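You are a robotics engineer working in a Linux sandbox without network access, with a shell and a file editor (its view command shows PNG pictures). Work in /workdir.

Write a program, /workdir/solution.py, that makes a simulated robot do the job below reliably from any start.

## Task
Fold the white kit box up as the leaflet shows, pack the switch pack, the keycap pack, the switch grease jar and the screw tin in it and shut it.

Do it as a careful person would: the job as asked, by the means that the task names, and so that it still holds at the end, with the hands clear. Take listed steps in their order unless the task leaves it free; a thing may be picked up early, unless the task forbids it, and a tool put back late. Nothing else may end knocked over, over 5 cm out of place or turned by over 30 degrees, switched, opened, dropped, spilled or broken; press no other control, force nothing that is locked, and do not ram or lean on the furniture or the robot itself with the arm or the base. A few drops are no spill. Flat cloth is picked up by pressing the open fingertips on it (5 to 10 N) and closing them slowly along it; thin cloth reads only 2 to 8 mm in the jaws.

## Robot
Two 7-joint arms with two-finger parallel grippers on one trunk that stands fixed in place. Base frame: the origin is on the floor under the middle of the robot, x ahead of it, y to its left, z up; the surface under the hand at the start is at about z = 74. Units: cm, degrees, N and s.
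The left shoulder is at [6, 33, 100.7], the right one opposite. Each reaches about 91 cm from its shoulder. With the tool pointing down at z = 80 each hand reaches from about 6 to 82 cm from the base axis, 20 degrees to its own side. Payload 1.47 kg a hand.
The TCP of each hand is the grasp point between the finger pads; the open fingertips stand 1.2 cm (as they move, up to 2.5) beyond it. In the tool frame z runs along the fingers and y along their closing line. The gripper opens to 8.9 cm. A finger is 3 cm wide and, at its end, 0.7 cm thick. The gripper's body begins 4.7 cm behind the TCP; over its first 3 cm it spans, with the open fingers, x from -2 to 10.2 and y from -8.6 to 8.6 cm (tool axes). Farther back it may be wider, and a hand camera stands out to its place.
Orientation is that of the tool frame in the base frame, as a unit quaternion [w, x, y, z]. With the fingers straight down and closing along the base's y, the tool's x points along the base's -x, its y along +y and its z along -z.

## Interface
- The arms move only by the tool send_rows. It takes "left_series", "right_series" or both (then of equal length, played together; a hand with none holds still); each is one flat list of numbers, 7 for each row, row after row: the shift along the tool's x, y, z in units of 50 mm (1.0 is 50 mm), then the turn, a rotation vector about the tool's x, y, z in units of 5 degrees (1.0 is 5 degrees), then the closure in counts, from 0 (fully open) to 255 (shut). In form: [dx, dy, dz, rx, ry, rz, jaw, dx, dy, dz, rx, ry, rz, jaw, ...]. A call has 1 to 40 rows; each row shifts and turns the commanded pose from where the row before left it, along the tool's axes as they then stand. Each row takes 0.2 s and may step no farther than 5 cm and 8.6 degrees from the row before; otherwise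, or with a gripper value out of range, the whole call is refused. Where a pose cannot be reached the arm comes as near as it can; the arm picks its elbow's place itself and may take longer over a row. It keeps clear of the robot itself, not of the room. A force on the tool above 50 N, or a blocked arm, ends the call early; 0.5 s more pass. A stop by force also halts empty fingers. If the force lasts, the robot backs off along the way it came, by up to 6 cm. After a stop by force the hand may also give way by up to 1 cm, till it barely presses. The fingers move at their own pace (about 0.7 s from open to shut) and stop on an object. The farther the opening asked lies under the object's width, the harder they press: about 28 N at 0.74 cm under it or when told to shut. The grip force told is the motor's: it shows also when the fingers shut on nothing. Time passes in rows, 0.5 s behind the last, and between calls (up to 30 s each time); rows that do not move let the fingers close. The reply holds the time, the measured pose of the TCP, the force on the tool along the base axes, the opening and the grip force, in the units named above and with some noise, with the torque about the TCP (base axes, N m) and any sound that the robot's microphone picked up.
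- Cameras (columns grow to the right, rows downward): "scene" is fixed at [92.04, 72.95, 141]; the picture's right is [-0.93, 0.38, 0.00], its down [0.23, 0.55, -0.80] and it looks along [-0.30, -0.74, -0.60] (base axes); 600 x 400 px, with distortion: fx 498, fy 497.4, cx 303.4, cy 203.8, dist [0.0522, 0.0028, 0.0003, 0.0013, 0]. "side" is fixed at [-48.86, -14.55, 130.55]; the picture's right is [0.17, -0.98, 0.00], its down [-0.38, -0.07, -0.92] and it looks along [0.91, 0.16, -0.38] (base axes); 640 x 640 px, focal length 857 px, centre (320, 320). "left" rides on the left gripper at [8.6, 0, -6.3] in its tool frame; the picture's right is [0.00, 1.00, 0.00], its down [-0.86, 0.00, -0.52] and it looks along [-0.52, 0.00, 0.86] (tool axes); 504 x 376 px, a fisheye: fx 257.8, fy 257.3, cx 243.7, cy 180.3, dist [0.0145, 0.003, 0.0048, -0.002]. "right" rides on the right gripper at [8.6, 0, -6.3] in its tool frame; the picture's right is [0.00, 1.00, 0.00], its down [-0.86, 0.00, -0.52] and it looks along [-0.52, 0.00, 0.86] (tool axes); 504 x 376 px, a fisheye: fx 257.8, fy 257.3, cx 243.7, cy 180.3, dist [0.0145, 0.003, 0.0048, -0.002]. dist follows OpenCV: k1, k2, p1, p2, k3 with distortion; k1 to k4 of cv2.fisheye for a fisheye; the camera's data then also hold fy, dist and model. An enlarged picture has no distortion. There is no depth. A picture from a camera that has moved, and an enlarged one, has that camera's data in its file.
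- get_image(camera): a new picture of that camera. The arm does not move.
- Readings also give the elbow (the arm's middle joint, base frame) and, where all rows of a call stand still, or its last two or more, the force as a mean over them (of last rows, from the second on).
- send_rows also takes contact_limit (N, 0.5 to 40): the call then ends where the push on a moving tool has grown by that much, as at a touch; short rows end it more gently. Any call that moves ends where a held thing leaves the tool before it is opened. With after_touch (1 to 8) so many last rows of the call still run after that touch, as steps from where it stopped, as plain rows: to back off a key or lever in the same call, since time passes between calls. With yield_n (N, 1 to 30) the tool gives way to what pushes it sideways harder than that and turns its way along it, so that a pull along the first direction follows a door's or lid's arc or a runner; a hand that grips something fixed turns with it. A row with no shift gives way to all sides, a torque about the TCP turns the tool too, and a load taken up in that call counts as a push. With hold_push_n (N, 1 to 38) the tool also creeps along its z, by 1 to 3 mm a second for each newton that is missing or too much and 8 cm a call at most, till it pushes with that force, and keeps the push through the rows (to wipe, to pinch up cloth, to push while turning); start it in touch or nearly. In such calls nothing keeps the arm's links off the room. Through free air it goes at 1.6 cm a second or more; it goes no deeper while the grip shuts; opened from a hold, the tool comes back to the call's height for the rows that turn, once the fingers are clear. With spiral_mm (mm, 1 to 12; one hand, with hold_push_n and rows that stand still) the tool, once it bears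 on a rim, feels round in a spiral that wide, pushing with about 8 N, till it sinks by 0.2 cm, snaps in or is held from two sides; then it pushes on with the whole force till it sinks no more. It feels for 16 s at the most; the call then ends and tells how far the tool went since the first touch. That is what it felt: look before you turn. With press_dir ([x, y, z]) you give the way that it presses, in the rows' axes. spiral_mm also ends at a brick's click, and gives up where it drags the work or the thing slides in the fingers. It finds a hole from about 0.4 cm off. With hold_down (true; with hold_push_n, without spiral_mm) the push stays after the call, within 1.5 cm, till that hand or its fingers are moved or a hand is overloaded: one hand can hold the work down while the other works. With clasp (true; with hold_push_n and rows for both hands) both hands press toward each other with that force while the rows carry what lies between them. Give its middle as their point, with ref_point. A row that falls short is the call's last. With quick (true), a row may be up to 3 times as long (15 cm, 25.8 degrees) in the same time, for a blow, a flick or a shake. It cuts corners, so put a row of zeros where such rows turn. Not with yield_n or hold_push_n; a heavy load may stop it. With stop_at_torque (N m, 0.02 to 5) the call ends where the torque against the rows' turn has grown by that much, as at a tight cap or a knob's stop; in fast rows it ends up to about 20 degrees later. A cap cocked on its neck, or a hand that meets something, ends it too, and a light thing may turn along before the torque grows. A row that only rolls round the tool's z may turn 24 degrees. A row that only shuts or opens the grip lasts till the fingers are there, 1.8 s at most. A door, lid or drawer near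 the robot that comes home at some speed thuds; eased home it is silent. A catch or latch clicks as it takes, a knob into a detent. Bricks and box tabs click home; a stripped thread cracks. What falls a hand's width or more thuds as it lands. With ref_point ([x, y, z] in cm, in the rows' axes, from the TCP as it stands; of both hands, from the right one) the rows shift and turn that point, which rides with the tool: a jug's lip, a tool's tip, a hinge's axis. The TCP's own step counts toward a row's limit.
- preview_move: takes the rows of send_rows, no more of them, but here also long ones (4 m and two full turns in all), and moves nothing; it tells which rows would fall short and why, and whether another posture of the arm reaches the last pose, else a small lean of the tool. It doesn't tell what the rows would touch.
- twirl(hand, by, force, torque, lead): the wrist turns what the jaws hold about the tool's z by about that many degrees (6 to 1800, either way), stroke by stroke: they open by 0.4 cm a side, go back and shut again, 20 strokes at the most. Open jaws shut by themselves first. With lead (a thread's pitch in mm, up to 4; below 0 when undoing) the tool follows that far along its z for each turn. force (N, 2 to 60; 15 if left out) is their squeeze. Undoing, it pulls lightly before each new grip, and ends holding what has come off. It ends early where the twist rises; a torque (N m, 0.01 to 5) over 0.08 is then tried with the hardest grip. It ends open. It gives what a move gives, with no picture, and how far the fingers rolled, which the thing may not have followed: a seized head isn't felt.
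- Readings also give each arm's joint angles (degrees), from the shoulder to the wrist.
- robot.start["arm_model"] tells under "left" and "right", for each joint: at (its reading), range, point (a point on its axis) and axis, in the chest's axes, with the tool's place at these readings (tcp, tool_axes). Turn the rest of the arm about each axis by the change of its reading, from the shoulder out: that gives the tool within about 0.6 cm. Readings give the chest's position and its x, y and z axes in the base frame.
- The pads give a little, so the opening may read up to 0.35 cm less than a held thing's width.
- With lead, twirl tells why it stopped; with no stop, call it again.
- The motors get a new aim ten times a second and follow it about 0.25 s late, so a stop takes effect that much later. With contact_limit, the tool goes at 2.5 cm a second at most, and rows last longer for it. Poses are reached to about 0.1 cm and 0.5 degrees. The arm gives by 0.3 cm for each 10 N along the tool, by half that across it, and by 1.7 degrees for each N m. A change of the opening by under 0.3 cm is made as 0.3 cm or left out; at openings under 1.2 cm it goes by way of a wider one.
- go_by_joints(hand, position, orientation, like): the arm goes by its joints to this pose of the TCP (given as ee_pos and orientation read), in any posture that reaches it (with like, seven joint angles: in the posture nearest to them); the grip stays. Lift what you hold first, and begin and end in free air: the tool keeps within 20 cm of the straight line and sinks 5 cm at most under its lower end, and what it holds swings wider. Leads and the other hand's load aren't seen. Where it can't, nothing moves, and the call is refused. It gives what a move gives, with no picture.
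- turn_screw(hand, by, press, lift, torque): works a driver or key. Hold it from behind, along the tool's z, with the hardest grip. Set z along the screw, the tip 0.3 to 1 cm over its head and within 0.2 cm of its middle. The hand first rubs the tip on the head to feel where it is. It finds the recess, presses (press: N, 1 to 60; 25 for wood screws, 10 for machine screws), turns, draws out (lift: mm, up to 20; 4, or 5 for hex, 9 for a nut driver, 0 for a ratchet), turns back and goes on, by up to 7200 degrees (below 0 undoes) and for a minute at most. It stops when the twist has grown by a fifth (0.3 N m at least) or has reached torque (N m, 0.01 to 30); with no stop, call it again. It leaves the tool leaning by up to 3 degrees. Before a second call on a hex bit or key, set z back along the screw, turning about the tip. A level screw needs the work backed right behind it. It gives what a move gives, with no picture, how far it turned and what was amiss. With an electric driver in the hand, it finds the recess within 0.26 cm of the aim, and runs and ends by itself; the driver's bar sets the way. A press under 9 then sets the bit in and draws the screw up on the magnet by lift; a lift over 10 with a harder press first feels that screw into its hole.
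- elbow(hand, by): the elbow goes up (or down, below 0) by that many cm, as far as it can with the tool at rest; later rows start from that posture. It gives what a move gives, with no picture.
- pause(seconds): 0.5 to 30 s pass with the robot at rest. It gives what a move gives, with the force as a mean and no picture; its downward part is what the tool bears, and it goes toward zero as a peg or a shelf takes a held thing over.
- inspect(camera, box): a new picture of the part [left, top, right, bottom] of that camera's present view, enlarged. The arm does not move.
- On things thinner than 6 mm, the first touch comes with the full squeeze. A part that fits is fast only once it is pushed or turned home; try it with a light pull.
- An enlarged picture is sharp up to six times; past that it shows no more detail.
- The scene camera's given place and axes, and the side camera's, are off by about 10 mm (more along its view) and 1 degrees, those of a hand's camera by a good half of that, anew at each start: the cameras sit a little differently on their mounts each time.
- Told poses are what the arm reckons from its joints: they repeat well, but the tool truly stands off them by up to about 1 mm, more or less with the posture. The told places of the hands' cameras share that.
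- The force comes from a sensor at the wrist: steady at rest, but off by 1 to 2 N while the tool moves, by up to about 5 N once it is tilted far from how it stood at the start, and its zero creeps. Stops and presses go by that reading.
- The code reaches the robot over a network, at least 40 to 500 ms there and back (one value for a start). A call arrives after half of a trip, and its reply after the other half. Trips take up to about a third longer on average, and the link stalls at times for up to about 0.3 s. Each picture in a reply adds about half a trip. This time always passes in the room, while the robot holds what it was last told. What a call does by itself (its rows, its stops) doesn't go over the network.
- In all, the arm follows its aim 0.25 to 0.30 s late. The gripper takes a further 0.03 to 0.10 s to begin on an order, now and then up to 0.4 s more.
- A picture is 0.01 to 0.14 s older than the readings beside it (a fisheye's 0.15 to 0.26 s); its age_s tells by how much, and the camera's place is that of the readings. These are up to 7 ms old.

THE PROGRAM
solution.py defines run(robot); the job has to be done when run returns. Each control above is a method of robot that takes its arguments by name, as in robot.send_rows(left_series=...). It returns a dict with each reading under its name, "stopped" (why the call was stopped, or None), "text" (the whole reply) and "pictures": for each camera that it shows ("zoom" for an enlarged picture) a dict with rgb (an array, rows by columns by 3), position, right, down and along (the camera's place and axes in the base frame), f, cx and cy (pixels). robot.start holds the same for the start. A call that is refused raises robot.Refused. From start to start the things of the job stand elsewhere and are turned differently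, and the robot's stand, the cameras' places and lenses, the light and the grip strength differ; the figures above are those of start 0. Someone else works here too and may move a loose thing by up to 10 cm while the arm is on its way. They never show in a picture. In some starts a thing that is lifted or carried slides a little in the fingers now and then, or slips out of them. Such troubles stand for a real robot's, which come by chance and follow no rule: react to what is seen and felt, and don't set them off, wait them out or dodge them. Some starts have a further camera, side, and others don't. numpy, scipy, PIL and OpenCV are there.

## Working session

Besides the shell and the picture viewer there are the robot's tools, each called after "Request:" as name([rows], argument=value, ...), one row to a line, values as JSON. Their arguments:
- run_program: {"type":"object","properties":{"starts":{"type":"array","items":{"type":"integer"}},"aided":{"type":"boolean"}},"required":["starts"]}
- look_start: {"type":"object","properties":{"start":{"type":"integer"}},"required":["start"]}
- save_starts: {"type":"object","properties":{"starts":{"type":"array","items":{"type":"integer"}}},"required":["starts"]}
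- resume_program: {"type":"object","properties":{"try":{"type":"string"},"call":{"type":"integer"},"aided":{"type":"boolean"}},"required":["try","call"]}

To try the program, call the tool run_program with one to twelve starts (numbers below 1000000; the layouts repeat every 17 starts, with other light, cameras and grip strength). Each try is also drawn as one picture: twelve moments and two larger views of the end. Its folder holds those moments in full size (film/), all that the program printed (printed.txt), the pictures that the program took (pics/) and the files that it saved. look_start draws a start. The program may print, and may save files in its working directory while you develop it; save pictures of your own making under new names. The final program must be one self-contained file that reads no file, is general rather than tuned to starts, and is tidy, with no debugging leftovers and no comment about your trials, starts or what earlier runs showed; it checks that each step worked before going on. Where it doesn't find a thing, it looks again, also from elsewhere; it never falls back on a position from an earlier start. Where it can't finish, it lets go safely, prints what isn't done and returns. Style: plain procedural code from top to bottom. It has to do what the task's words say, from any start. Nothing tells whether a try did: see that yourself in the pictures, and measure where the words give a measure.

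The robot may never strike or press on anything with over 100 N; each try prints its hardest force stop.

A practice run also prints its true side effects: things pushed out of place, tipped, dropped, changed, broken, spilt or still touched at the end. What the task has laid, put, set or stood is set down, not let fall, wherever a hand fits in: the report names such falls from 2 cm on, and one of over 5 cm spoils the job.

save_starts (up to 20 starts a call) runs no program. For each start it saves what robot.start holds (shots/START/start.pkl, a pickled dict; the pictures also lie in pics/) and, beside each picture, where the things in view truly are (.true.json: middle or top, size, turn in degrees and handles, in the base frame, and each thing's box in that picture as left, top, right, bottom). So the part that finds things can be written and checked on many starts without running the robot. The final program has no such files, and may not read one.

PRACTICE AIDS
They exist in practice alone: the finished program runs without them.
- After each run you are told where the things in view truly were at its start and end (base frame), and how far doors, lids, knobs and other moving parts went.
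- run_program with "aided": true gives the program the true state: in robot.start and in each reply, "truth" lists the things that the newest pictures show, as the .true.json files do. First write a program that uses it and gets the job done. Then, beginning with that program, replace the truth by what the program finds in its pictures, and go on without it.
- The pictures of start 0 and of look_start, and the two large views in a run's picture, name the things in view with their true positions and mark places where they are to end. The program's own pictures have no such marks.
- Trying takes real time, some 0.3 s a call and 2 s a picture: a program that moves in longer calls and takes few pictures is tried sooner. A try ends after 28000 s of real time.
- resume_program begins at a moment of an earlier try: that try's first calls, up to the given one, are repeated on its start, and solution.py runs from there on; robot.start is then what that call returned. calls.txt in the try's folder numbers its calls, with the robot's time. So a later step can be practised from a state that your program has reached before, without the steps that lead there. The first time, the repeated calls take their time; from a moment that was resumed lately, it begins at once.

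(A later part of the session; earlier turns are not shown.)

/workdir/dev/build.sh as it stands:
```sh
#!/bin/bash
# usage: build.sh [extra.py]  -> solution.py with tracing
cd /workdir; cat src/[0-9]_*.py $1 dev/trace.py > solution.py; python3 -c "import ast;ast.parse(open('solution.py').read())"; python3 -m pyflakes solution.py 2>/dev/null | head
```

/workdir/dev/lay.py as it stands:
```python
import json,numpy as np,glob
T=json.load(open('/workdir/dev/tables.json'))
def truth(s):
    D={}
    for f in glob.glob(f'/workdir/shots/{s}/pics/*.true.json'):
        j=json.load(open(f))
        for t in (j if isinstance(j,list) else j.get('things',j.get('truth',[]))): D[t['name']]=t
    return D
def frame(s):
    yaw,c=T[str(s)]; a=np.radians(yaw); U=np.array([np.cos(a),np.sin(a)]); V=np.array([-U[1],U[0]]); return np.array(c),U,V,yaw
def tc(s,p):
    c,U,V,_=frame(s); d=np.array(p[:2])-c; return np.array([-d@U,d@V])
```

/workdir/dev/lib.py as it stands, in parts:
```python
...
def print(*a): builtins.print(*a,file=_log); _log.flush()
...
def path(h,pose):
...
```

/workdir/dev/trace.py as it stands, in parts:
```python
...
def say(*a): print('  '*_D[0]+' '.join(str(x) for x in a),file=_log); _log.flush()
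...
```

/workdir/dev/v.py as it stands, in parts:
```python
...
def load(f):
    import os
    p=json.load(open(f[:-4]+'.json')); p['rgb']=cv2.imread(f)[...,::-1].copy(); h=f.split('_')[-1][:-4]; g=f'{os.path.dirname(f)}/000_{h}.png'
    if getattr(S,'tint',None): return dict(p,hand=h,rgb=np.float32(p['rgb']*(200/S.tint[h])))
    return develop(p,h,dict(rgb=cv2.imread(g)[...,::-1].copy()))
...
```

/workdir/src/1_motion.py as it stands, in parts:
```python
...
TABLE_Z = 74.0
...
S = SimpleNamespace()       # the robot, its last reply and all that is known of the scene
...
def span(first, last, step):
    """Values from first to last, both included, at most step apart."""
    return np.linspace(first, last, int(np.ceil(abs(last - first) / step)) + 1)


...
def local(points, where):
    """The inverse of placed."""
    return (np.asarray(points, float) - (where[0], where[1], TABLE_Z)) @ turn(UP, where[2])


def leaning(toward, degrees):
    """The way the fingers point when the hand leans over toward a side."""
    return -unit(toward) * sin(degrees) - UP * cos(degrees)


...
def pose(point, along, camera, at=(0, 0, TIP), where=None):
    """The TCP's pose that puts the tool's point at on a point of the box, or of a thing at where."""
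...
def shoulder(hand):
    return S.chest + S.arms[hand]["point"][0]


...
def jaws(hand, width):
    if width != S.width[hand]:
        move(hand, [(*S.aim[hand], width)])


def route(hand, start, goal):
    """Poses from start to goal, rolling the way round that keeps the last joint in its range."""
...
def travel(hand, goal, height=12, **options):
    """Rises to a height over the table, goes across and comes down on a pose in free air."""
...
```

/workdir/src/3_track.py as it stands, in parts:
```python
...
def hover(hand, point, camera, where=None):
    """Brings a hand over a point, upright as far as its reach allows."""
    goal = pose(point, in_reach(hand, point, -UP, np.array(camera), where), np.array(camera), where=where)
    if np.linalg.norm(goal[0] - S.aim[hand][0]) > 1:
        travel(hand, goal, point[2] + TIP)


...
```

```bash
cd /workdir; sed -n 150,369p dev/lib.py
```

```text
    G.r=G.robot.get_image(camera='side'); tr(G.r); r=G.r
    T={t['name'].replace('white kit box ',''):t for t in r['truth']}
    ax=[np.array(t['pivot'][:2]) for n,t in T.items() if n in('right side','left side')]
    b=T['white kit box']; yaw=b['yaw']
    if len(ax)==2:
        d=np.array(T['right side']['pivot'])-np.array(T['left side']['pivot']); yaw=np.degrees(np.arctan2(d[1],d[0]))
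    setbox(b['centre'],yaw); G.r=G.robot.pause(seconds=.5); print('box',b['centre'],round(yaw,1),angles(r,True))
def lean(d,deg):
    d=unit([*d,0][:3]); return -d*sd(deg)-UP*cd(deg)
def rebase(h):
    G.cmd[h]=meas(h)
def up(h,d=2):
    rebase(h); shift(h,(0,0,d),step=1); rebase(h)
def settle(h):
    want=G.cmd[h]; rebase(h); e=np.linalg.norm(want[0]-G.cmd[h][0])
    if e>.3: print('   settle',h,round(e,2))
    if e>.03: go(**{h:[want]})
def hover(h,pose,z=12):
    p,R=G.cmd[h]; zt=74+z
    if p[2]<zt: go(**{h:(np.array([p[0],p[1],zt]),R)})
    travel(**{h:(np.array([*pose[0][:2],max(zt,pose[0][2])]),pose[1])}); go(**{h:[pose,pose]},step=3); settle(h)
def holdat(h,at,d,deg,cam,w=0,n=25):
    if G.jaw[h]!=counts(w): jaw(h,counts(w))
    hover(h,bp((*at,2.2),lean(d,deg),cam,(0,0,tipz(w)))); press(h,.1); hold(h,n); st(h,'hold')
def prise(h,H,e,L,cam,push=14,top=62,w=5,tl=5):
    H=np.array([*H,0.]); e=np.array([*e,0.]); z=lean(e,tl); off=(0,w/2*np.sign(ori(z,cam)[:,1]@e),tipz(w))
    def P(r,k): return bp(H+e*r+UP*k,z,cam,off)
    def s(tag): print('  ',tag,'pad',tip(h,off),'F',force(h),angles(None,True))
    if G.jaw[h]!=counts(w): jaw(h,counts(w))
    hover(h,P(L+.8,1)); go(**{h:P(L+.8,-.25)},step=.3,contact_limit=2); h0=tip(h,off)[2]+.02
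    go(**{h:[P(L+.8,h0),P(L-push/16,h0),P(L-push/16,h0)]},step=.3); s('in')
    Le=(tip(h,off)-H)@e
    k=L-push/16-Le
    for a0,a1 in ((0,20),(20,top)):
        go(**{h:[P((Le+k)*cd(b),h0+(Le+k/3)*sd(b)+min(.1,b/60)) for b in np.arange(a0+3,a1+1,3)]},step=.4); s(a1)
    go(**{h:P(L+1.2,L*sd(top)+.8)},step=1.5); s('off')
def overfold(h,H,e,r,cam,a0,a1,tl=25,back=70):
    H=np.array([*H,0.]); e=np.array([*e,0.]); z=lean(e,tl); off=(0,0,2.43-.55)
    def Q(a,r=r): return bp(H+UP*.15+r*(e*cd(a)+UP*sd(a))+(.75-.15)*(e*sd(a)-UP*cd(a)),z,cam,off)
    p0=bp(H+e*(r+3.2)+UP*.95,z,cam,off)
    go(**{h:[(*bp(H+e*(r+3.2)+UP*5,z,cam,off),255),p0]},step=1.5)
    go(**{h:[Q(a,r+max(0,50-a)/25) for a in np.arange(a0,a1,5)]+[Q(a1)]*2},step=.6); st(h,'over')
    go(**{h:[Q(a) for a in np.arange(a1,back,-8)]+[bp(H+e*(r+.5)+UP*7,z,cam,off)]},step=1.5); st(h,'back')
def ear(h,s,f,a1=135,r=4.0,tl=8,zt=.8):
    z=lean((s,0),tl); cam=(s,0,0); H=np.array([s*10.15,f*5.83,0])
    def Q(a,extra=0):
        d=np.array([-s*sd(a),f*cd(a),0]); n=np.array([s*cd(a),f*sd(a),0])
        c=np.array([s*1.2*np.clip((90-a)/25,-1,1),f*1.0,0])
        return bp(H+r*d+n*(.15+extra)+c+UP*zt,z,cam)
    hover(h,Q(0,2.2),10)
    for a0,a2 in ((0,45),(45,90),(90,a1)):
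        go(**{h:[Q(a) for a in np.arange(a0,a2,7)]+[Q(a2)]*2},step=.8); st(h,f'ear{a2}')
    go(**{h:[Q(a) for a in np.arange(a1,60,-10)]},step=1.5); shift(h,(0,0,8),step=2); st(h,'off')
def mark(name):
    G.robot.pause(seconds=.5); print('MARK',name,G.r['time_s'],dict(c=G.c[:2].round(2).tolist(),yaw=round(float(np.degrees(np.arctan2(G.B[1,0],G.B[0,0]))),2),jaw=G.jaw))
def crease(h,H,e,L,cam,top,push=9,Fn=3.3,roll=(0,0,0),back=75,first=52):
    H=np.array([*H,0.]); e=np.array([*e,0.]); z=unit(-UP-np.array(roll)); R=ori(z,cam)
    off=(-1.5*np.sign(R[:,0]@e),0,2.43)
    def P(r,k,F=np.zeros(3)):
        p,R=bp(H+e*r+UP*k,z,cam,off); return p-C@G.B@F,R
    def s(tag): print('  ',tag,'pad',tip(h,off),'F',force(h),angles(None,True))
    D=lambda a:e*cd(a)+UP*sd(a); N=lambda a:e*sd(a)-UP*cd(a)
    if G.jaw[h]!=255: jaw(h,255)
    C=np.zeros((3,3)); hover(h,P(L+.45,.9)); C=give(h)
    go(**{h:P(L+.45,-.7)},step=.25,contact_limit=3); h0=tip(h,off)[2]; rebase(h)
    go(**{h:[P(L+.45,h0-.03,3*UP)]*2}); h0=tip(h,off)[2]; s('press')
    go(**{h:[P(L-.05,h0,3*e+3*UP)]+[P(L-.1,h0,push*e+3*UP)]*2},step=.2); s('in')
    H=H+e*((tip(h,off)-H)@e-L+.1)
    go(**{h:[P((L-.1)*cd(a)+.1*sd(a),h0+(L-.1)*sd(a)+.1*(1-cd(a)),push*D(a)+Fn*min(1,a/15)*N(a)) for a in np.arange(0,first+1,4)]},step=.5); s(first)
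    if force(h)@D(first)<3: print('FAILED'); go(**{h:P(L+1,L+2)}); return False
    go(**{h:[P(L*cd(first)+1,L*sd(first)-.3),P(L+.6,L*sd(22)),P(L+.6,.4)]},step=1); s('down')
    drop=L*sd(22)-.4; r=L*sd(62)-drop
    def over(a):
        q=min(L-.9,r+(a-90)/40); return P(q*cd(a)+.15*sd(a),.15+q*sd(a)-.15*cd(a),N(a)*Fn*L/q)
    go(**{h:[P(L*cd(a)+.15*sd(a),L*sd(a)-drop,e*Fn*1.6) for a in range(22,63,5)]+[over(a) for a in np.arange(90,top,5)]+[over(top)]*2},step=.6); s(top)
    go(**{h:[over(a) for a in np.arange(top,90,-10)]+[P(L*cd(back)+1,r),P(L*cd(back)+1,L+2)]},step=1.5); s('off')
    return True
def carrybox(goal,yaw,ang=72):
    h='right'; z=lean((1,0),90-ang); cam=(0,-1,0)
    P=lambda r: bp((10.15+r*cd(ang),0,.15+r*sd(ang)),z,cam)
    jaw(h,counts(4)); hover(h,P(7),8); go(right=P(2.4),step=1.5); jaw(h,255); st(h,'grip')
    setbox(goal,yaw); go(right=[P(2.4)]*2,step=.8,dstep=2,carry=True); st(h,'moved')
    jaw(h,counts(4)); go(right=P(10),step=2)
def goalpose(corner,yaw,lat=16.5,dep=10):
    U=np.array([cd(yaw),sd(yaw)]); V=np.array([-U[1],U[0]]); return np.array(corner)-lat*U+dep*V,yaw
def park(h,s):
    up(h); go(**{h:bp((14*s,0,18),lean((s,0),10),(s,0,0))})
def qs(): print('q',G.r['left_joint angles'],G.r['right_joint angles'])
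def frontwall(u=-2.0,A1=80,w0=4.6,snaps=(150,180,181,215,270),stop=0):
    h='left'; e=np.array([0,-1.,0]); cam=(-1,0,0); O=np.array([u,-6.16,.15]); C=give(h)
    sy=np.sign(ori(-UP,cam)[:,1]@-e)
    def P(p,lam,y,zb=0,w=0,F=np.zeros(3)):
        q,R=bp(p,lean(e,lam),cam,(0,sy*(w/2+y),tipz(w)-zb)); return q-C@G.B@F,R,counts(w)
    D=lambda a:e*cd(a)+UP*sd(a); N=lambda a:e*sd(a)-UP*cd(a)
    def s(tag):
        print('  ',tag,'tip',tip(h),'F',force(h),'w',G.r[h+'_grip_width'],angles(None,True))
        if tag in snaps: snap('scene',str(tag),(0,-3,4),26)
    def chain(A,a,r):
        c=np.interp(a-A,[0,20,65,180],[0,10,13,90]); return O+4.78*D(A)+.69*D(a-c)+r*D(a)+.15*N(a)
    hover(h,P(O+e*11.2+UP*-.3,40,.65,.8)[:2],8); C=give(h)
    go(left=[P(O+10.05*D(a)+.15*N(a),40,.65,.8,F=2*D(a)+2.5*N(a)*min(1,a/10)) for a in range(0,51,5)],step=1); s(50)
    lam=lambda a: np.interp(a,[60,100,140,170,200],[40,16,-8,-8,0])
    def Q(a):
        F=np.interp(a,[60,100,130],[2.5,1.5,0])*N(a)+UP*np.interp(a,[60,100,120,180],[1,5,8,6.5])
        return P(chain(min(A1,a-19),a,np.interp(a,[60,80],[3.8,3.6])),lam(a),np.interp(a,[100,180],[.6,.3]),np.interp(a,[100,180],[.2,0]),F=F)
    for a0,a1 in ((65,100),(105,125),(130,150),(155,180)):
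        go(left=[Q(a) for a in range(a0,a1+1,5)],step=1); s(a1)
    if stop==180: return
    go(left=[P(chain(A1,180,3.6-.3*w/w0),lam(180),.3,0,w,F=UP*6.5) for w in np.linspace(.9,w0,9)]+[P(chain(A1,180,3.3),lam(180),.3,0,w0,F=UP*6.5)]*2,step=1); s(181)
    def T(a):
        A=np.interp(a,[195,225],[A1,90]); p=chain(A,a,3.6); out=(O+4.78*D(A))[1]-.15-np.interp(a,[190,205],[.4,0])
        w=p[1]-out-np.interp(a,[180,200],[.3,0]); w=min(w,w0)
        return P(p,lam(a),np.interp(a,[180,200],[.3,0]),0,w,F=UP*np.interp(a,[180,230,260],[6.5,4,0]))
    for a0,a1 in ((185,200),(205,215),(220,240),(245,260)):
        go(left=[T(a) for a in range(a0,a1+1,5)],step=1); s(a1)
    p=P(np.array([u,-5.82,1.4]),0,0,0,0); go(left=[p]*4); s(270)
    jaw(h,counts(3)); s('open'); shift(h,(0,0,9),step=1.5); s('off')
def allang():
    G.robot.pause(seconds=.5); T={}
    for c in ('side','scene','left'):
        r=G.robot.get_image(camera=c)
        for t in r['truth']:
            if 'now' in t: T[''.join(w[0] for w in t['name'][14:].split())]=t['now']
    print('    all',T)
def walltop(u=-5,n=30):
    h='left'; hover(h,bp((u,-5.8,6.5),lean((0,-1),22),(0,-1,0),(-1.2,0,2.43)),14); press(h,.1); hold(h,n); st(h,'hold'); qs()
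def lidlift(u=3,top=62):
    h='right'; cam=(-1,0,0); V=np.array([0,1.,0])
    def P(f):
        r=16.1-.15*min(1,f/15); t=f*.85
        z=lean((0,-1),t); return bp(np.array([u,6.15+r*cd(f),.15+r*sd(f)])-z*2.4,z,cam)
    jaw(h,counts(3)); hover(h,bp((u,22.4,6.5),-UP,cam),10); go(right=P(0),step=1.5); jaw(h,255); st(h,'pinch')
    for a0,a1 in ((0,20),(20,40),(40,top)):
        go(right=[P(f) for f in np.arange(a0,a1+1,4)],step=1.2,carry=True); st(h,a1); print('    L',force('left'))
    snap('scene','lift',(0,8,6),40); qs()
    go(right=[P(f) for f in np.arange(top,23,-4)],step=1.5,carry=True); st(h,'down'); jaw(h,counts(3))
    p,R=G.cmd[h]; go(right=(p-R[:,2]*5,R)); st(h,'free')
def lidpush(pts,u=3):
    h='right'; cam=(0,1,0); off=(-1.5,0,2.43)
    def P(v,z,l): return bp((u,v,z),lean((0,1),l),cam,off)
    def s(tag): print('  ',tag,'pad',tip(h,off),'F',force(h),'L',force('left'),angles(None,True))
    for v,z,l in pts:
        go(right=[P(v,z,l)]*2,step=1,dstep=4); s((v,z))
        if G.r['stopped']: break
def ear2(h,s,f,a0=60,a1=170,r=4.0,tl=0,zt=1.2):
    z=lean((s,0),tl); cam=(s,0,0); H=np.array([s*10.15,f*5.83,0])
    def Q(a,extra=0):
        d=np.array([-s*sd(a),f*cd(a),0]); n=np.array([s*cd(a),f*sd(a),0])
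        c=np.array([s*np.clip((90-a)/25,-1,1)*(1.2 if a<90 else 1.4),f*1.0,0])
        return bp(H+r*d+n*(.15+extra)+c+UP*zt,z,cam)
    hover(h,Q(a0,1),10)
    for b0,b1 in ((a0,135),(135,160),(160,a1)):
        go(**{h:[Q(a) for a in np.arange(b0,b1,7)]+[Q(b1)]*2},step=.8); st(h,f'ear{b1}')
    go(**{h:[Q(a) for a in np.arange(a1,65,-10)]},step=1.5); shift(h,(0,0,8),step=2); st(h,'off')
def flatten(h,H,e,L,cam,M,top=178):
    H=np.array([*H,0.]); e=np.array([*e,0.]); z=-UP; R=ori(z,cam); off=(-1.5*np.sign(R[:,0]@e),0,2.43)
    N=lambda a:e*sd(a)-UP*cd(a)
    def P(r,k,F=np.zeros(3)):
        p,R=bp(H+e*r+UP*k,z,cam,off); return p-C@G.B@F,R
    C=np.zeros((3,3)); hover(h,P(1.6,2.6),8); C=give(h); q=L-.9
    def over(a): return P(q*cd(a)+.15*sd(a),.15+q*sd(a)-.15*cd(a),N(a)*M/q*np.interp(a,[85,180],[0,1]))
    for a0,a1 in ((90,160),(160,170),(170,top)):
        go(**{h:[over(a) for a in np.arange(a0,a1,5)]+[over(a1)]*2},step=.6); print('  ',a1,'pad',tip(h,off),'F',force(h),angles(None,True))
    go(**{h:[over(a) for a in np.arange(top,85,-10)]+[P(1.5,q),P(1.5,L+2)]},step=1.5); st(h,'off')
def winglift(top=92,cam=(0,1,0),t0=30,v=17.3):
    h='right'; U=np.array([1.,0,0]); O=np.array([0,6.15,.15])
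    def P(b,back=0):
        Rb=rotm(U,np.radians(b)); z=Rb@lean((0,1),t0); p=O+Rb@(np.array([9.65,v,1.5])-O)
        return bp(p-z*back,z,Rb@np.array(cam,float))
    jaw(h,counts(3)); hover(h,P(0,5),10); go(right=P(0),step=1.5); jaw(h,255); st(h,'pinch'); qs()
    for a0,a1 in ((0,20),(20,45),(45,70),(70,top)):
        go(right=[P(f) for f in np.arange(a0,a1,4)]+[P(a1)]*2,step=1.2,carry=True); st(h,a1); print('    L',force('left'))
    snap('scene','lift',(0,6,8),44); qs()
    go(right=[P(f) for f in np.arange(top,46,-4)]+[P(46)]*2,step=1.5,carry=True); st(h,'down'); jaw(h,counts(3))
    go(right=P(46,6)); st(h,'free')
def winglift(top=92,cam=(0,1,0),t0=30,v=17.3,w=98):
    h='right'; U=np.array([1.,0,0]); O=np.array([0,6.15,.15]); Rw=rotm((0,1,0),np.radians(90-w))
    def P(b,back=0):
        Rb=rotm(U,np.radians(b)); z=Rb@Rw@lean((0,1),t0); p=O+Rb@(np.array([9.71,v,.15])+Rw@UP*1.35-O)
        return bp(p-z*back,z,Rb@Rw@np.array(cam,float))
    jaw(h,counts(3)); hover(h,P(0,5),10); go(right=P(0),step=1.5); jaw(h,255); st(h,'pinch'); qs()
    for a0,a1 in ((0,70),(70,80),(80,top)):
        go(right=[P(f) for f in np.arange(a0,a1,4)]+[P(a1)]*2,step=1.2,carry=True); st(h,a1); print('    L',force('left'))
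    snap('scene','lift',(0,6,8),44); qs()
    go(right=[P(f) for f in np.arange(top,46,-4)]+[P(46)]*2,step=1.5,carry=True); st(h,'down'); jaw(h,counts(3))
    go(right=P(46,6)); st(h,'free')
def lidpose(b,l,u=3,r=8.8):
    a=b+l; t=np.interp(a,[30,90,170],[12,20,0]); z=lean((0,1),t)
    H=np.array([u,6.15+4.83*cd(b),.15+4.83*sd(b)]); D=np.array([0,cd(a),sd(a)]); N=np.array([0,sd(a),-cd(a)])
    if a<90-t: p=H+11.29*D+.15*N+z*(11.29-r)
    else: p=H+r*D+.15*N
    return bp(p,z,(0,1,0),(-1.5,0,2.43))
def lidto(pts):
    h='right'; go(right=[lidpose(*p) for p in pts]+[lidpose(*pts[-1])],step=1,dstep=4)
    print('  ',pts[-1],'pad',tip(h,(-1.5,0,2.43)),'F',force(h),'L',force('left'),angles(None,True))

def winglift(top=95,cam=(0,1,0),t0=28,v=17.3,w=98):
    h='right'; U=np.array([1.,0,0]); O=np.array([0,10.98,.15]); Rw=rotm((0,1,0),np.radians(90-w))
    def P(b,back=0):
        l=np.interp(b,[46,top],[0,-20]); Rb=rotm(U,np.radians(b+l)); z=Rb@Rw@lean((0,1),t0)
        p=np.array([0,6.15+4.75*cd(b),.15+4.75*sd(b)])+Rb@(np.array([9.71,v,.15])+Rw@UP*1.35-O)
        return bp(p-z*back,z,Rb@Rw@np.array(cam,float))
    jaw(h,counts(3)); hover(h,P(0,5),10); go(right=P(0),step=1.5); jaw(h,255); st(h,'pinch'); qs()
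    for a0,a1 in ((0,70),(70,85),(85,top)):
        go(right=[P(f) for f in np.arange(a0,a1,4)]+[P(a1)]*2,step=1.2,carry=True); st(h,a1); print('    L',force('left'))
    snap('scene','lift',(0,6,8),44); qs()
    go(right=[P(f) for f in np.arange(top,46,-4)]+[P(46)]*2,step=1.5,carry=True); st(h,'down'); jaw(h,counts(3))
    go(right=P(46,6)); st(h,'free')
def roof(b,a,t=None,w=8.89,f=None,back=3.0,s=2.6,u=4.5,side=0):
    D=lambda a:np.array([0,cd(a),sd(a)]); N=lambda a:np.array([0,sd(a),-cd(a)])
    ridge=np.array([u,6.15,.15])+4.83*D(b)+11.29*D(a); p=ridge-back*D(a)+.15*N(a)
    if f is not None:
        d=p-(ridge+s*D(a+f)+.15*N(a+f)); w=np.linalg.norm(d); t=-np.degrees(np.arctan2(d[2],d[1]))
    z=lean((0,1),t)
    if a<90-t: p=ridge+.15*N(a)+z*back
    sy=np.sign(ori(z,(1,0,0))[1,1])
    return (*bp(p,z,(1,0,0),(0,sy*w/2,tipz(w))),counts(w))
def roofto(P,tag):
    h='right'; go(right=P+P[-1:],step=1,dstep=4,carry=True)
    print('  ',tag,'F',force(h),'w',G.r[h+'_grip_width'],'L',force('left'),angles(None,True),G.r['right_joint angles'])
```

```bash
cd /workdir; cat > /tmp/wp.py <<'P'
exec(open('/workdir/dev/v.py').read())
import lay
for r in sorted(glob.glob('runs/052*')+glob.glob('runs/051*')):
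    d=pickle.load(open(r+'/state1.pkl','rb')); vars(S).update(d)
    print(r,S.work,'table',S.table,S.depth,'L',local(shoulder('left'),S.work),'R',local(shoulder('right'),S.work),'in table',local(np.r_[S.work[:2],74],S.table),S.work[2]-S.table[2])
for s in range(17):
    c,Uu,Vv,yaw=lay.frame(s)
    print(s,round(yaw),'L',lay.tc(s,(6,33)).round(),'R',lay.tc(s,(6,-33)).round(),'box',lay.tc(s,lay.truth(s)['white kit box']['centre']).round(),round((lay.truth(s)['white kit box']['yaw']-yaw+180)%360-180),[(n[:3],lay.tc(s,t['centre']).round().tolist()) for n,t in lay.truth(s).items() if n in('switch pack','keycap pack','switch grease jar','screw tin')])
P
python3 /tmp/wp.py
```

```text
Traceback (most recent call last):
  File "/tmp/wp.py", line 4, in <module>
    d=pickle.load(open(r+'/state1.pkl','rb')); vars(S).update(d)
                  ~~~~^^^^^^^^^^^^^^^^^^^^^^
FileNotFoundError: [Errno 2] No such file or directory: 'runs/051_start7/state1.pkl'
```

```bash
cd /workdir; sed -i "s/+glob.glob('runs\/051\*')//" /tmp/wp.py; python3 /tmp/wp.py; ls runs/052_start7 runs/052_start7/pics | head -80
```

```text
runs/052_start1 [  48.54  -12.41 -134.19] table [  31.3   -18.66 -134.19] 48.01874308578693 L [ -2.91 -62.14  26.71] R [ 44.42 -16.13  26.71] in table [-16.5   8.    0. ] 0.0
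runs/052_start13 [  39.76  -15.5  -123.19] table [ 30.62 -40.63 -89.19] 47.755827600014754 L [-22.08 -54.8   26.68] R [ 33.15 -18.67  26.68] in table [-25.    9.5   0. ] -34.0
runs/052_start4 [  34.61   -5.69 -135.  ] table [  16.93  -11.35 -135.  ] 48.08326331048144 L [ -7.15 -47.57  26.7 ] R [39.52 -0.9  26.7 ] in table [-16.5   8.5   0. ] 0.0
runs/052_start7 [  39.     -9.14 -128.36] table [  20.68  -15.   -134.36] 48.1199487977353 L [-12.57 -52.03  26.69] R [ 39.19 -11.07  26.69] in table [-17.   9.   0.] 6.0
0 -134 L [ 20. -44.] R [-27.   2.] box [22. 19.] 12 [('swi', [50.0, 24.0]), ('key', [53.0, 10.0]), ('swi', [41.0, 8.0]), ('scr', [51.0, 18.0])]
1 -136 L [ 18. -54.] R [-29.  -7.] box [21. 15.] 0 [('swi', [53.0, 15.0]), ('key', [43.0, 6.0]), ('swi', [62.0, 15.0]), ('scr', [43.0, 20.0])]
2 -134 L [ 19. -50.] R [-28.  -4.] box [23. 18.] -4 [('swi', [47.0, 14.0]), ('key', [54.0, 22.0]), ('swi', [44.0, 21.0]), ('scr', [57.0, 11.0])]
3 -135 L [ 28. -48.] R [-18.  -2.] box [25. 24.] -2 [('swi', [44.0, 18.0]), ('key', [52.0, 22.0]), ('swi', [40.0, 8.0]), ('scr', [52.0, 12.0])]
4 -136 L [ 22. -40.] R [-25.   7.] box [18. 19.] -2 [('swi', [42.0, 20.0]), ('key', [56.0, 7.0]), ('swi', [46.0, 11.0]), ('scr', [55.0, 16.0])]
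5 -135 L [ 23. -55.] R [-23.  -8.] box [18. 19.] 19 [('swi', [39.0, 16.0]), ('key', [63.0, 11.0]), ('swi', [51.0, 18.0]), ('scr', [42.0, 9.0])]
6 -134 L [ 30. -45.] R [-18.   1.] box [24. 10.] -12 [('swi', [44.0, 16.0]), ('key', [55.0, 5.0]), ('swi', [47.0, 7.0]), ('scr', [61.0, 15.0])]
7 -136 L [ 23. -45.] R [-24.   2.] box [20. 13.] 0 [('swi', [40.0, 16.0]), ('key', [48.0, 13.0]), ('swi', [56.0, 16.0]), ('scr', [64.0, 17.0])]
8 -136 L [ 31. -55.] R [-15.  -8.] box [20. 19.] -14 [('swi', [41.0, 21.0]), ('key', [60.0, 22.0]), ('swi', [47.0, 9.0]), ('scr', [49.0, 16.0])]
9 -135 L [ 19. -49.] R [-28.  -3.] box [21. 15.] -6 [('swi', [44.0, 21.0]), ('key', [62.0, 22.0]), ('swi', [52.0, 7.0]), ('scr', [58.0, 12.0])]
10 -135 L [ 18. -49.] R [-29.  -2.] box [20. 13.] 11 [('swi', [62.0, 18.0]), ('key', [54.0, 7.0]), ('swi', [45.0, 13.0]), ('scr', [43.0, 21.0])]
11 -134 L [ 20. -39.] R [-27.   7.] box [24. 23.] -4 [('swi', [44.0, 21.0]), ('key', [53.0, 14.0]), ('swi', [44.0, 14.0]), ('scr', [42.0, 8.0])]
12 -134 L [ 20. -44.] R [-28.   2.] box [17. 13.] 22 [('swi', [62.0, 12.0]), ('key', [45.0, 21.0]), ('swi', [47.0, 14.0]), ('scr', [40.0, 9.0])]
13 -90 L [ 73. -24.] R [  7. -24.] box [22. 13.] 10 [('swi', [47.0, 7.0]), ('key', [46.0, 16.0]), ('swi', [63.0, 24.0]), ('scr', [45.0, 23.0])]
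14 -135 L [ 18. -49.] R [-29.  -3.] box [23. 19.] 0 [('swi', [52.0, 10.0]), ('key', [58.0, 19.0]), ('swi', [45.0, 17.0]), ('scr', [60.0, 8.0])]
15 -135 L [ 21. -49.] R [-26.  -3.] box [27. 14.] -22 [('swi', [63.0, 6.0]), ('key', [59.0, 20.0]), ('swi', [52.0, 18.0]), ('scr', [73.0, 19.0])]
16 -136 L [ 17. -40.] R [-29.   7.] box [25. 14.] 4 [('swi', [47.0, 15.0]), ('key', [56.0, 9.0]), ('swi', [63.0, 11.0]), ('scr', [47.0, 5.0])]
runs/052_start7:
calls.txt
film
film.png
log.txt
p003.pkl
p006.pkl
p010.pkl
p013.pkl
p018.pkl
p024.pkl
p038.pkl
p045.pkl
p058.pkl
p063.pkl
p066.pkl
p071.pkl
p073.pkl
p075.pkl
p080.pkl
p087.pkl
p099.pkl
p106.pkl
p113.pkl
p122.pkl
p124.pkl
p130.pkl
p138.pkl
p145.pkl
p151.pkl
p155.pkl
p157.pkl
p159.pkl
p165.pkl
pics
printed.txt
solution.py
state1.pkl
state2.pkl
state3.pkl
state4.pkl

runs/052_start7/pics:
000_left.json
000_left.png
000_right.json
000_right.png
000_scene.json
000_scene.png
000_side.json
000_side.png
003_right.json
003_right.png
007_right.json
007_right.png
012_right.json
012_right.png
016_right.json
016_right.png
022_right.json
022_right.png
030_right.json
030_right.png
049_right.json
049_right.png
059_right.json
059_right.png
075_right.json
075_right.png
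081_left.json
081_left.png
085_left.json
085_left.png
091_left.json
091_left.png
093_right.json
093_right.png
095_right.json
095_right.png
101_left.json
```

View /workdir/runs/052_start7/film.png

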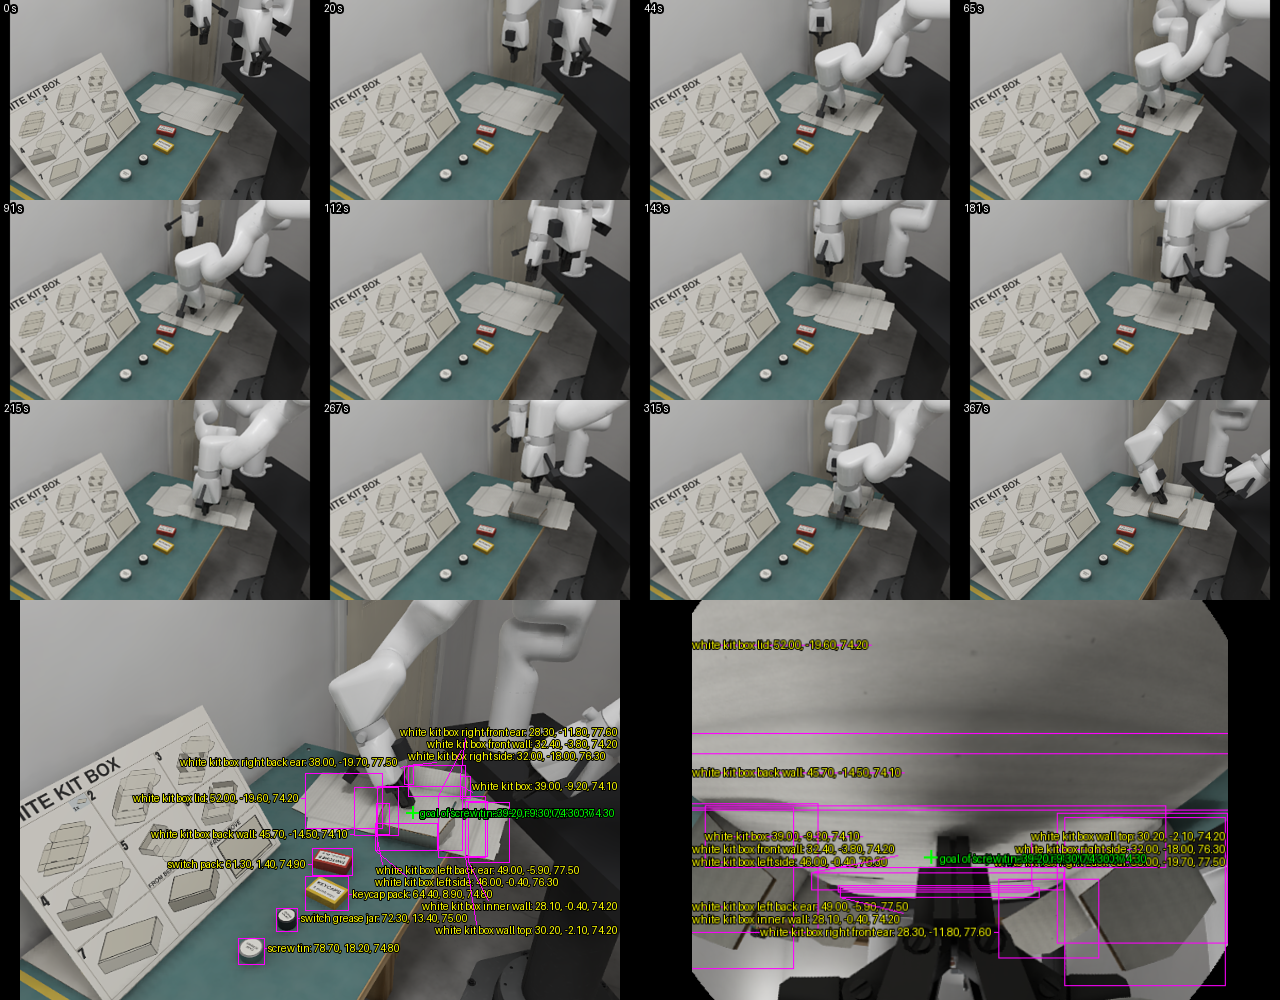

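```bash
cd /workdir; tail -40 runs/053_start1/solution.py; cat runs/053_start1/printed.txt | head -60
```

```text
            if n=='send_rows' and _V:
                h='left' if 'left_series' in k else 'right'; S.reply=r
                say('.',_N['calls'],h[0],len(k[h+'_series'])//7,'tip',tip(h),'F',force(h),'w',opening(h),_angles() if _V>1 else '')
            return r
        return f
_V=0
def _trace(name,verbose=None):
    f=globals()[name]
    def g(*a,**k):
        global _V
        v=_V
        if verbose is not None: _V=verbose
        tag=name+' '+' '.join(str(x) for x in a if isinstance(x,(str,int)))
        if verbose is not None: say('{',tag,'call',_N['calls'],'t',S.reply['time_s'])
        _D[0]+=1
        try: r=f(*a,**k)
        finally: _D[0]-=1; _V=v
        if name=='fit_box': say('fit',_N['calls'],r.round().astype(int).tolist(),S.box,_boxerr())
        elif name=='fold_angle': say('angle',_N['calls'],r,'|',_angles())
        elif name=='bear_down': say('bear',a[0],'tip',tip(a[0]),'F',force(a[0]),'q',S.reply[a[0]+'_joint angles'])
        else: say('}',tag,'->',r if isinstance(r,(bool,np.bool_,str,np.ndarray,tuple)) else '','call',_N['calls'],'t',S.reply['time_s'],_angles() if verbose is not None else '')
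        return r
    globals()[name]=g
for _n in ('fit_box','fold_angle','bear_down','work_place','search_box'): _trace(_n)
for _n,_v in TRACE.items(): _trace(_n,_v)
def run(robot):
    import base64
    r=_Robot(robot); first=0
    try:
        if 'STATE' in globals():
            d=_pickle.loads(base64.b64decode(STATE)); first=d.pop('step'); _T.update(d.pop('truth')); vars(S).update(d); S.robot,S.reply=r,robot.start; _N['calls']=S.__dict__.pop('calls')
        else: wake(r)
        for k,name in list(enumerate(STEPS))[first:]:
            if k>first:
                S.reply=r.pause(seconds=.5)
                _pickle.dump(dict({a:b for a,b in vars(S).items() if a not in('robot','reply')},step=k,truth=_T,calls=_N['calls']),open(f'state{k}.pkl','wb'))
            say('=== STEP',k,name,'call',_N['calls'],'t',S.reply['time_s'])
            exec(name+'()' if name.isidentifier() else name,globals())
    except Exception: say(_tb.format_exc()[-700:])
    say('END',_N,'t',S.reply['time_s'],'real',round(_time.time()-_t0),_angles())
```

```bash
cd /workdir; grep -n "preview" -B12 -A22 runs/053_start1/solution.py | head -70; head -50 runs/053_start1/log.txt | cut -c1-220
```

```text
918-        e=np.array([cos(az),sin(az),0])
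919-        for roll in (90,-90,150,-150,0):
920-          cam=turn(UP,roll)@e
921-          p0=np.r_[sh[:2],0]+e*40+UP*17
922-          try: travel(h,pose(p0,-UP,cam),19)
923-          except Stuck as x: say(h,az,roll,'stuck',x); continue
924-          res=[]
925-          for z,l in ((1,0),(1,20),(1,40),(10,0),(10,20),(17,0)):
926-            along=leaning(-e,l); P=[pose(np.r_[sh[:2],0]+e*(r+27.1*sin(l))+UP*z,along,cam) for r in range(36,9,-1)]
927-            pos,ax=S.aim[h]; rows=[]
928-            for p,R in P:
929-                rows+=[*((p-pos)@ax/5),*(Rotation.from_matrix(ax.T@R).as_rotvec(degrees=True)/5),255]; pos,ax=p,R
930:            t=S.robot.r.preview_move(**{h+'_series':[float(x) for x in rows]})['text']
931-            m=re.search(r'rows? (\d+)',t); k=re.search(r'\(row \d+: ([^;]*)',t)
932-            res.append(f"z{z} l{l}: {37-int(m.group(1)) if m else '-'} {k.group(1)[-22:] if k else t[:60]}")
933-            if roll==90 and z==1 and l==0: say(t[:400])
934-          say(h,az,'roll',roll,np.round(S.reply[h+'_joint angles']).astype(int).tolist(),' | '.join(res))
935-      travel(h,pose(np.r_[sh[:2],0]+(40,0,22),-UP,U),24)
936-STEPS=['probe']; TRACE={}
937-
938-
939-# ---- dev tracing
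940-import time as _time, traceback as _tb, json as _json, pickle as _pickle
941-_log=open('log.txt','w'); _T={}; _D=[0]; _t0=_time.time(); _N=dict(calls=0,pics=0)
942-np.set_printoptions(precision=2,suppress=True,linewidth=200)
943-def say(*a): print('  '*_D[0]+' '.join(str(x) for x in a),file=_log); _log.flush()
944-def _short(n): return ''.join(w[0] for w in n[14:].split())
945-def _angles(): return ' '.join(f"{_short(n)}={t['now']:.0f}" for n,t in _T.items() if 'now' in t and abs(t['now'])>.5)
946-def _boxerr():
947-    b=_T.get('white kit box')
948-    if not b: return ''
949-    d=local([*b['centre'][:2],74],S.box); return f"err({d[0]:.2f},{d[1]:.2f},{(b['yaw']-S.box[2]+180)%360-180:.1f})"
950-class _Robot:
951-    def __init__(s,r): s.r=r; s.start=r.start; s.Refused=r.Refused; s.note(r.start)
952-    def note(s,r):
=== STEP 0 probe call 0 t 0.0
right hand would fall short: row 20, 21, 22, 23, 24, 25, 26, 27 (row 20: joint 4 at its end (1 is at the shoulder); short by 1.0 cm and 0.0 degrees; no clear posture reaches the last pose from here; it does with the tool
right 35 roll 90 [62, -12, -26, 134, -6, 57, -85] z1 l0: 17 (1 is at the shoulder) | z1 l20: 13  meet the robot's body | z1 l40: 10  meet the robot's body | z10 l0: 12  meet the robot's body | z10 l20: 14 (1 is at the sh
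right 35 roll -90 [43, -11, -7, 134, -2, 56, 92] z1 l0: 17 (1 is at the shoulder) | z1 l20: 17  meet the robot's body | z1 l40: 10  meet the robot's body | z10 l0: 12  meet the robot's body | z10 l20: 14 (1 is at the sho
right 35 roll 150 [68, -13, -32, 134, -8, 57, -143] z1 l0: 17 (1 is at the shoulder) | z1 l20: 11  meet the robot's body | z1 l40: 10  meet the robot's body | z10 l0: 14  meet the robot's body | z10 l20: 14 (1 is at the 
right 35 roll -150 [38, -11, -3, 134, -1, 57, 151] z1 l0: 20 (1 is at the shoulder) | z1 l20: 18 (1 is at the shoulder) | z1 l40: 15  meet the robot's body | z10 l0: 14  meet the robot's body | z10 l20: 17 (1 is at the s
right 35 roll 0 [53, -12, -17, 134, -4, 57, 3] z1 l0: 17 (1 is at the shoulder) | z1 l20: 11  meet the robot's body | z1 l40: 10  meet the robot's body | z10 l0: 12  meet the robot's body | z10 l20: 14 (1 is at the shoul
right hand would fall short: row 20, 21, 22, 23, 24, 25, 26, 27 (row 20: joint 4 at its end (1 is at the shoulder); short by 1.0 cm and 0.0 degrees; no clear posture reaches the last pose from here; it does with the tool
right 65 roll 90 [78, -11, -12, 134, -3, 57, -88] z1 l0: 17 (1 is at the shoulder) | z1 l20: 17  meet the robot's body | z1 l40: 10  meet the robot's body | z10 l0: 12  meet the robot's body | z10 l20: 14 (1 is at the sh
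right 65 roll -90 [61, -11, 4, 134, 1, 57, 89] z1 l0: 18  meet the robot's body | z1 l20: 17  meet the robot's body | z1 l40: 10  meet the robot's body | z10 l0: 12  meet the robot's body | z10 l20: 14 (1 is at the shoul
right 65 roll 150 [84, -12, -18, 134, -4, 57, -147] z1 l0: 17 (1 is at the shoulder) | z1 l20: 14  meet the robot's body | z1 l40: 10  meet the robot's body | z10 l0: 14  meet the robot's body | z10 l20: 14 (1 is at the 
right 65 roll -150 [56, -11, 9, 135, 2, 56, 148] z1 l0: 20  meet the robot's body | z1 l20: 14  meet the robot's body | z1 l40: 15  meet the robot's body | z10 l0: 15  meet the robot's body | z10 l20: 18  meet the robot'
right 65 roll 0 [70, -11, -5, 134, -1, 57, 0] z1 l0: 17 (1 is at the shoulder) | z1 l20: 17  meet the robot's body | z1 l40: 10  meet the robot's body | z10 l0: 12  meet the robot's body | z10 l20: 14 (1 is at the should
left hand would fall short: row 19, 20, 21, 22, 23, 24, 25, 26, 27 (row 19: the arm would meet the robot's body; short by 1.0 cm and 0.0 degrees; no clear posture reaches the last pose from here; it does with the tool tu
left -45 roll 90 [41, -11, 4, 134, 1, 57, 89] z1 l0: 18  meet the robot's body | z1 l20: 17  meet the robot's body | z1 l40: 10  meet the robot's body | z10 l0: 12  meet the robot's body | z10 l20: 14 (1 is at the should
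left -45 roll -90 [58, -12, -12, 135, -3, 56, -88] z1 l0: 17 (1 is at the shoulder) | z1 l20: 14  meet the robot's body | z1 l40: 10  meet the robot's body | z10 l0: 12  meet the robot's body | z10 l20: 14 (1 is at the s
left -45 roll 150 [35, -11, 9, 134, 2, 57, 148] z1 l0: 20  meet the robot's body | z1 l20: 19 (1 is at the shoulder) | z1 l40: 15  meet the robot's body | z10 l0: 15  meet the robot's body | z10 l20: 18  meet the robot's
left -45 roll -150 [64, -12, -18, 134, -4, 57, -147] z1 l0: 17 (1 is at the shoulder) | z1 l20: 13  meet the robot's body | z1 l40: 10  meet the robot's body | z10 l0: 14  meet the robot's body | z10 l20: 14 (1 is at the
left -45 roll 0 [50, -11, -5, 135, -1, 56, 1] z1 l0: 17 (1 is at the shoulder) | z1 l20: 16  meet the robot's body | z1 l40: 10  meet the robot's body | z10 l0: 12  meet the robot's body | z10 l20: 14 (1 is at the should
left hand would fall short: row 19, 20, 21, 22, 23, 24, 25, 26, 27 (row 19: the arm would meet the robot's body; short by 0.9 cm and 0.0 degrees; no clear posture reaches the last pose from here; it does with the tool tu
left -70 roll 90 [52, -11, 17, 134, 4, 57, 86] z1 l0: 18  meet the robot's body | z1 l20: 17  meet the robot's body | z1 l40: 10  meet the robot's body | z10 l0: 12  meet the robot's body | z10 l20: 14 (1 is at the shoul
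left -70 roll -90 [69, -11, 1, 134, 0, 57, -90] z1 l0: 17 (1 is at the shoulder) | z1 l20: 17  meet the robot's body | z1 l40: 10  meet the robot's body | z10 l0: 12  meet the robot's body | z10 l20: 14 (1 is at the shou
left -70 roll 150 [49, -12, 20, 134, 5, 57, 146] z1 l0: 20  meet the robot's body | z1 l20: 18 (1 is at the shoulder) | z1 l40: 15  meet the robot's body | z10 l0: 14  meet the robot's body | z10 l20: 16 (1 is at the sho
left -70 roll -150 [74, -11, -4, 134, -1, 57, -150] z1 l0: 17 (1 is at the shoulder) | z1 l20: 14  meet the robot's body | z1 l40: 15  meet the robot's body | z10 l0: 14  meet the robot's body | z10 l20: 14 (1 is at the 
left -70 roll 0 [62, -11, 7, 134, 2, 57, -1] z1 l0: 18  meet the robot's body | z1 l20: 17  meet the robot's body | z1 l40: 15  meet the robot's body | z10 l0: 12  meet the robot's body | z10 l20: 14 (1 is at the shoulde
END {'calls': 44, 'pics': 0} t 183.9 real 337 
```

View /workdir/runs/052_start7/pics/000_side.png

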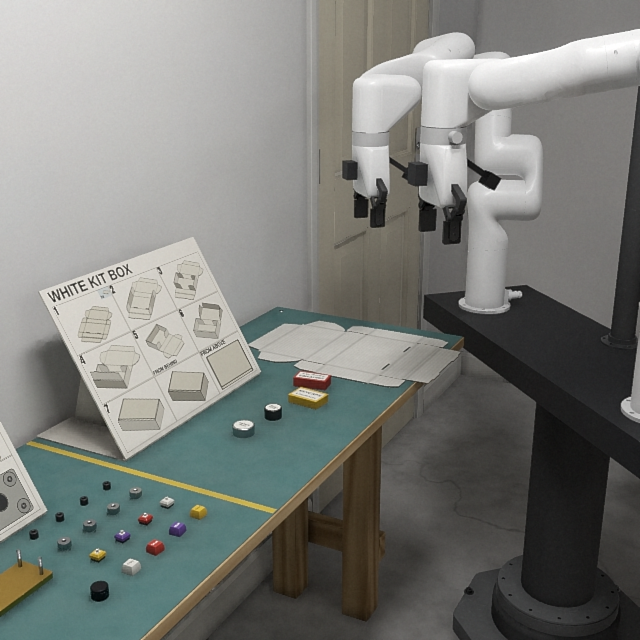

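```bash
cd /workdir; cat > /tmp/p.py <<'P'

def pv(hand,goal,height=12):
    start, above = [(np.r_[position[:2], max(position[2], TABLE_Z + height)], axes) for position, axes in (S.aim[hand], goal[:2])]
    down = [(np.r_[goal[0][:2], z], goal[1]) for z in span(above[0][2], goal[0][2], 1)]
    P=route(hand,start,above); n=len(P); P+=down
    pos,ax=S.aim[hand]; rows=[]
    for p,R in P[:40]:
        rows+=[*((p-pos)@ax/5),*(Rotation.from_matrix(ax.T@R).as_rotvec(degrees=True)/5),255]; pos,ax=p,R
    return n,len(P),S.robot.r.preview_move(**{hand+'_series':[float(x) for x in rows]})['text'][:330]
def probe():
    b=_T['white kit box']['centre']
    S.box=np.array([39,-9.14,-128.36]) if abs(b[1])>0 and WHICH(b) else np.array([34.61,-5.69,-135.])
    say(b,S.box)
    jaws('left',0); jaws('right',0)
    hover('right',np.array([20,19,17]),(1,.5,0))
    hover('left',np.array([-14,-4,17]),(-1,-1,0))
    for stage in (0,1):
        say('stage',stage,S.reply['left_joint angles'])
        for l in (40,30,20,10,0):
            for v in (-17.3,-14):
                say(l,v,pv('left',pose((-2,v,0.1),leaning(-V,l),-U)))
        if not stage: travel('right',pose((1,3,3),leaning(V,30),V))
def WHICH(b): return b[0]>41.5
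STEPS=['probe']; TRACE={}
P
python3 - <<'P'
import sys; sys.path.insert(0,'/workdir/dev'); import lay
for s in (4,7): print(lay.truth(s)['white kit box']['centre'])
P
dev/build.sh /tmp/p.py
```

```text
[44.7, -11.1, 74.1]
[44.2, -10.4, 74.1]
```

```bash
cd /workdir; sed -i 's/def WHICH(b): return b\[0\]>41.5/def WHICH(b): return b[0]<44.45/' /tmp/p.py; dev/build.sh /tmp/p.py
```

```text
(no output)
```

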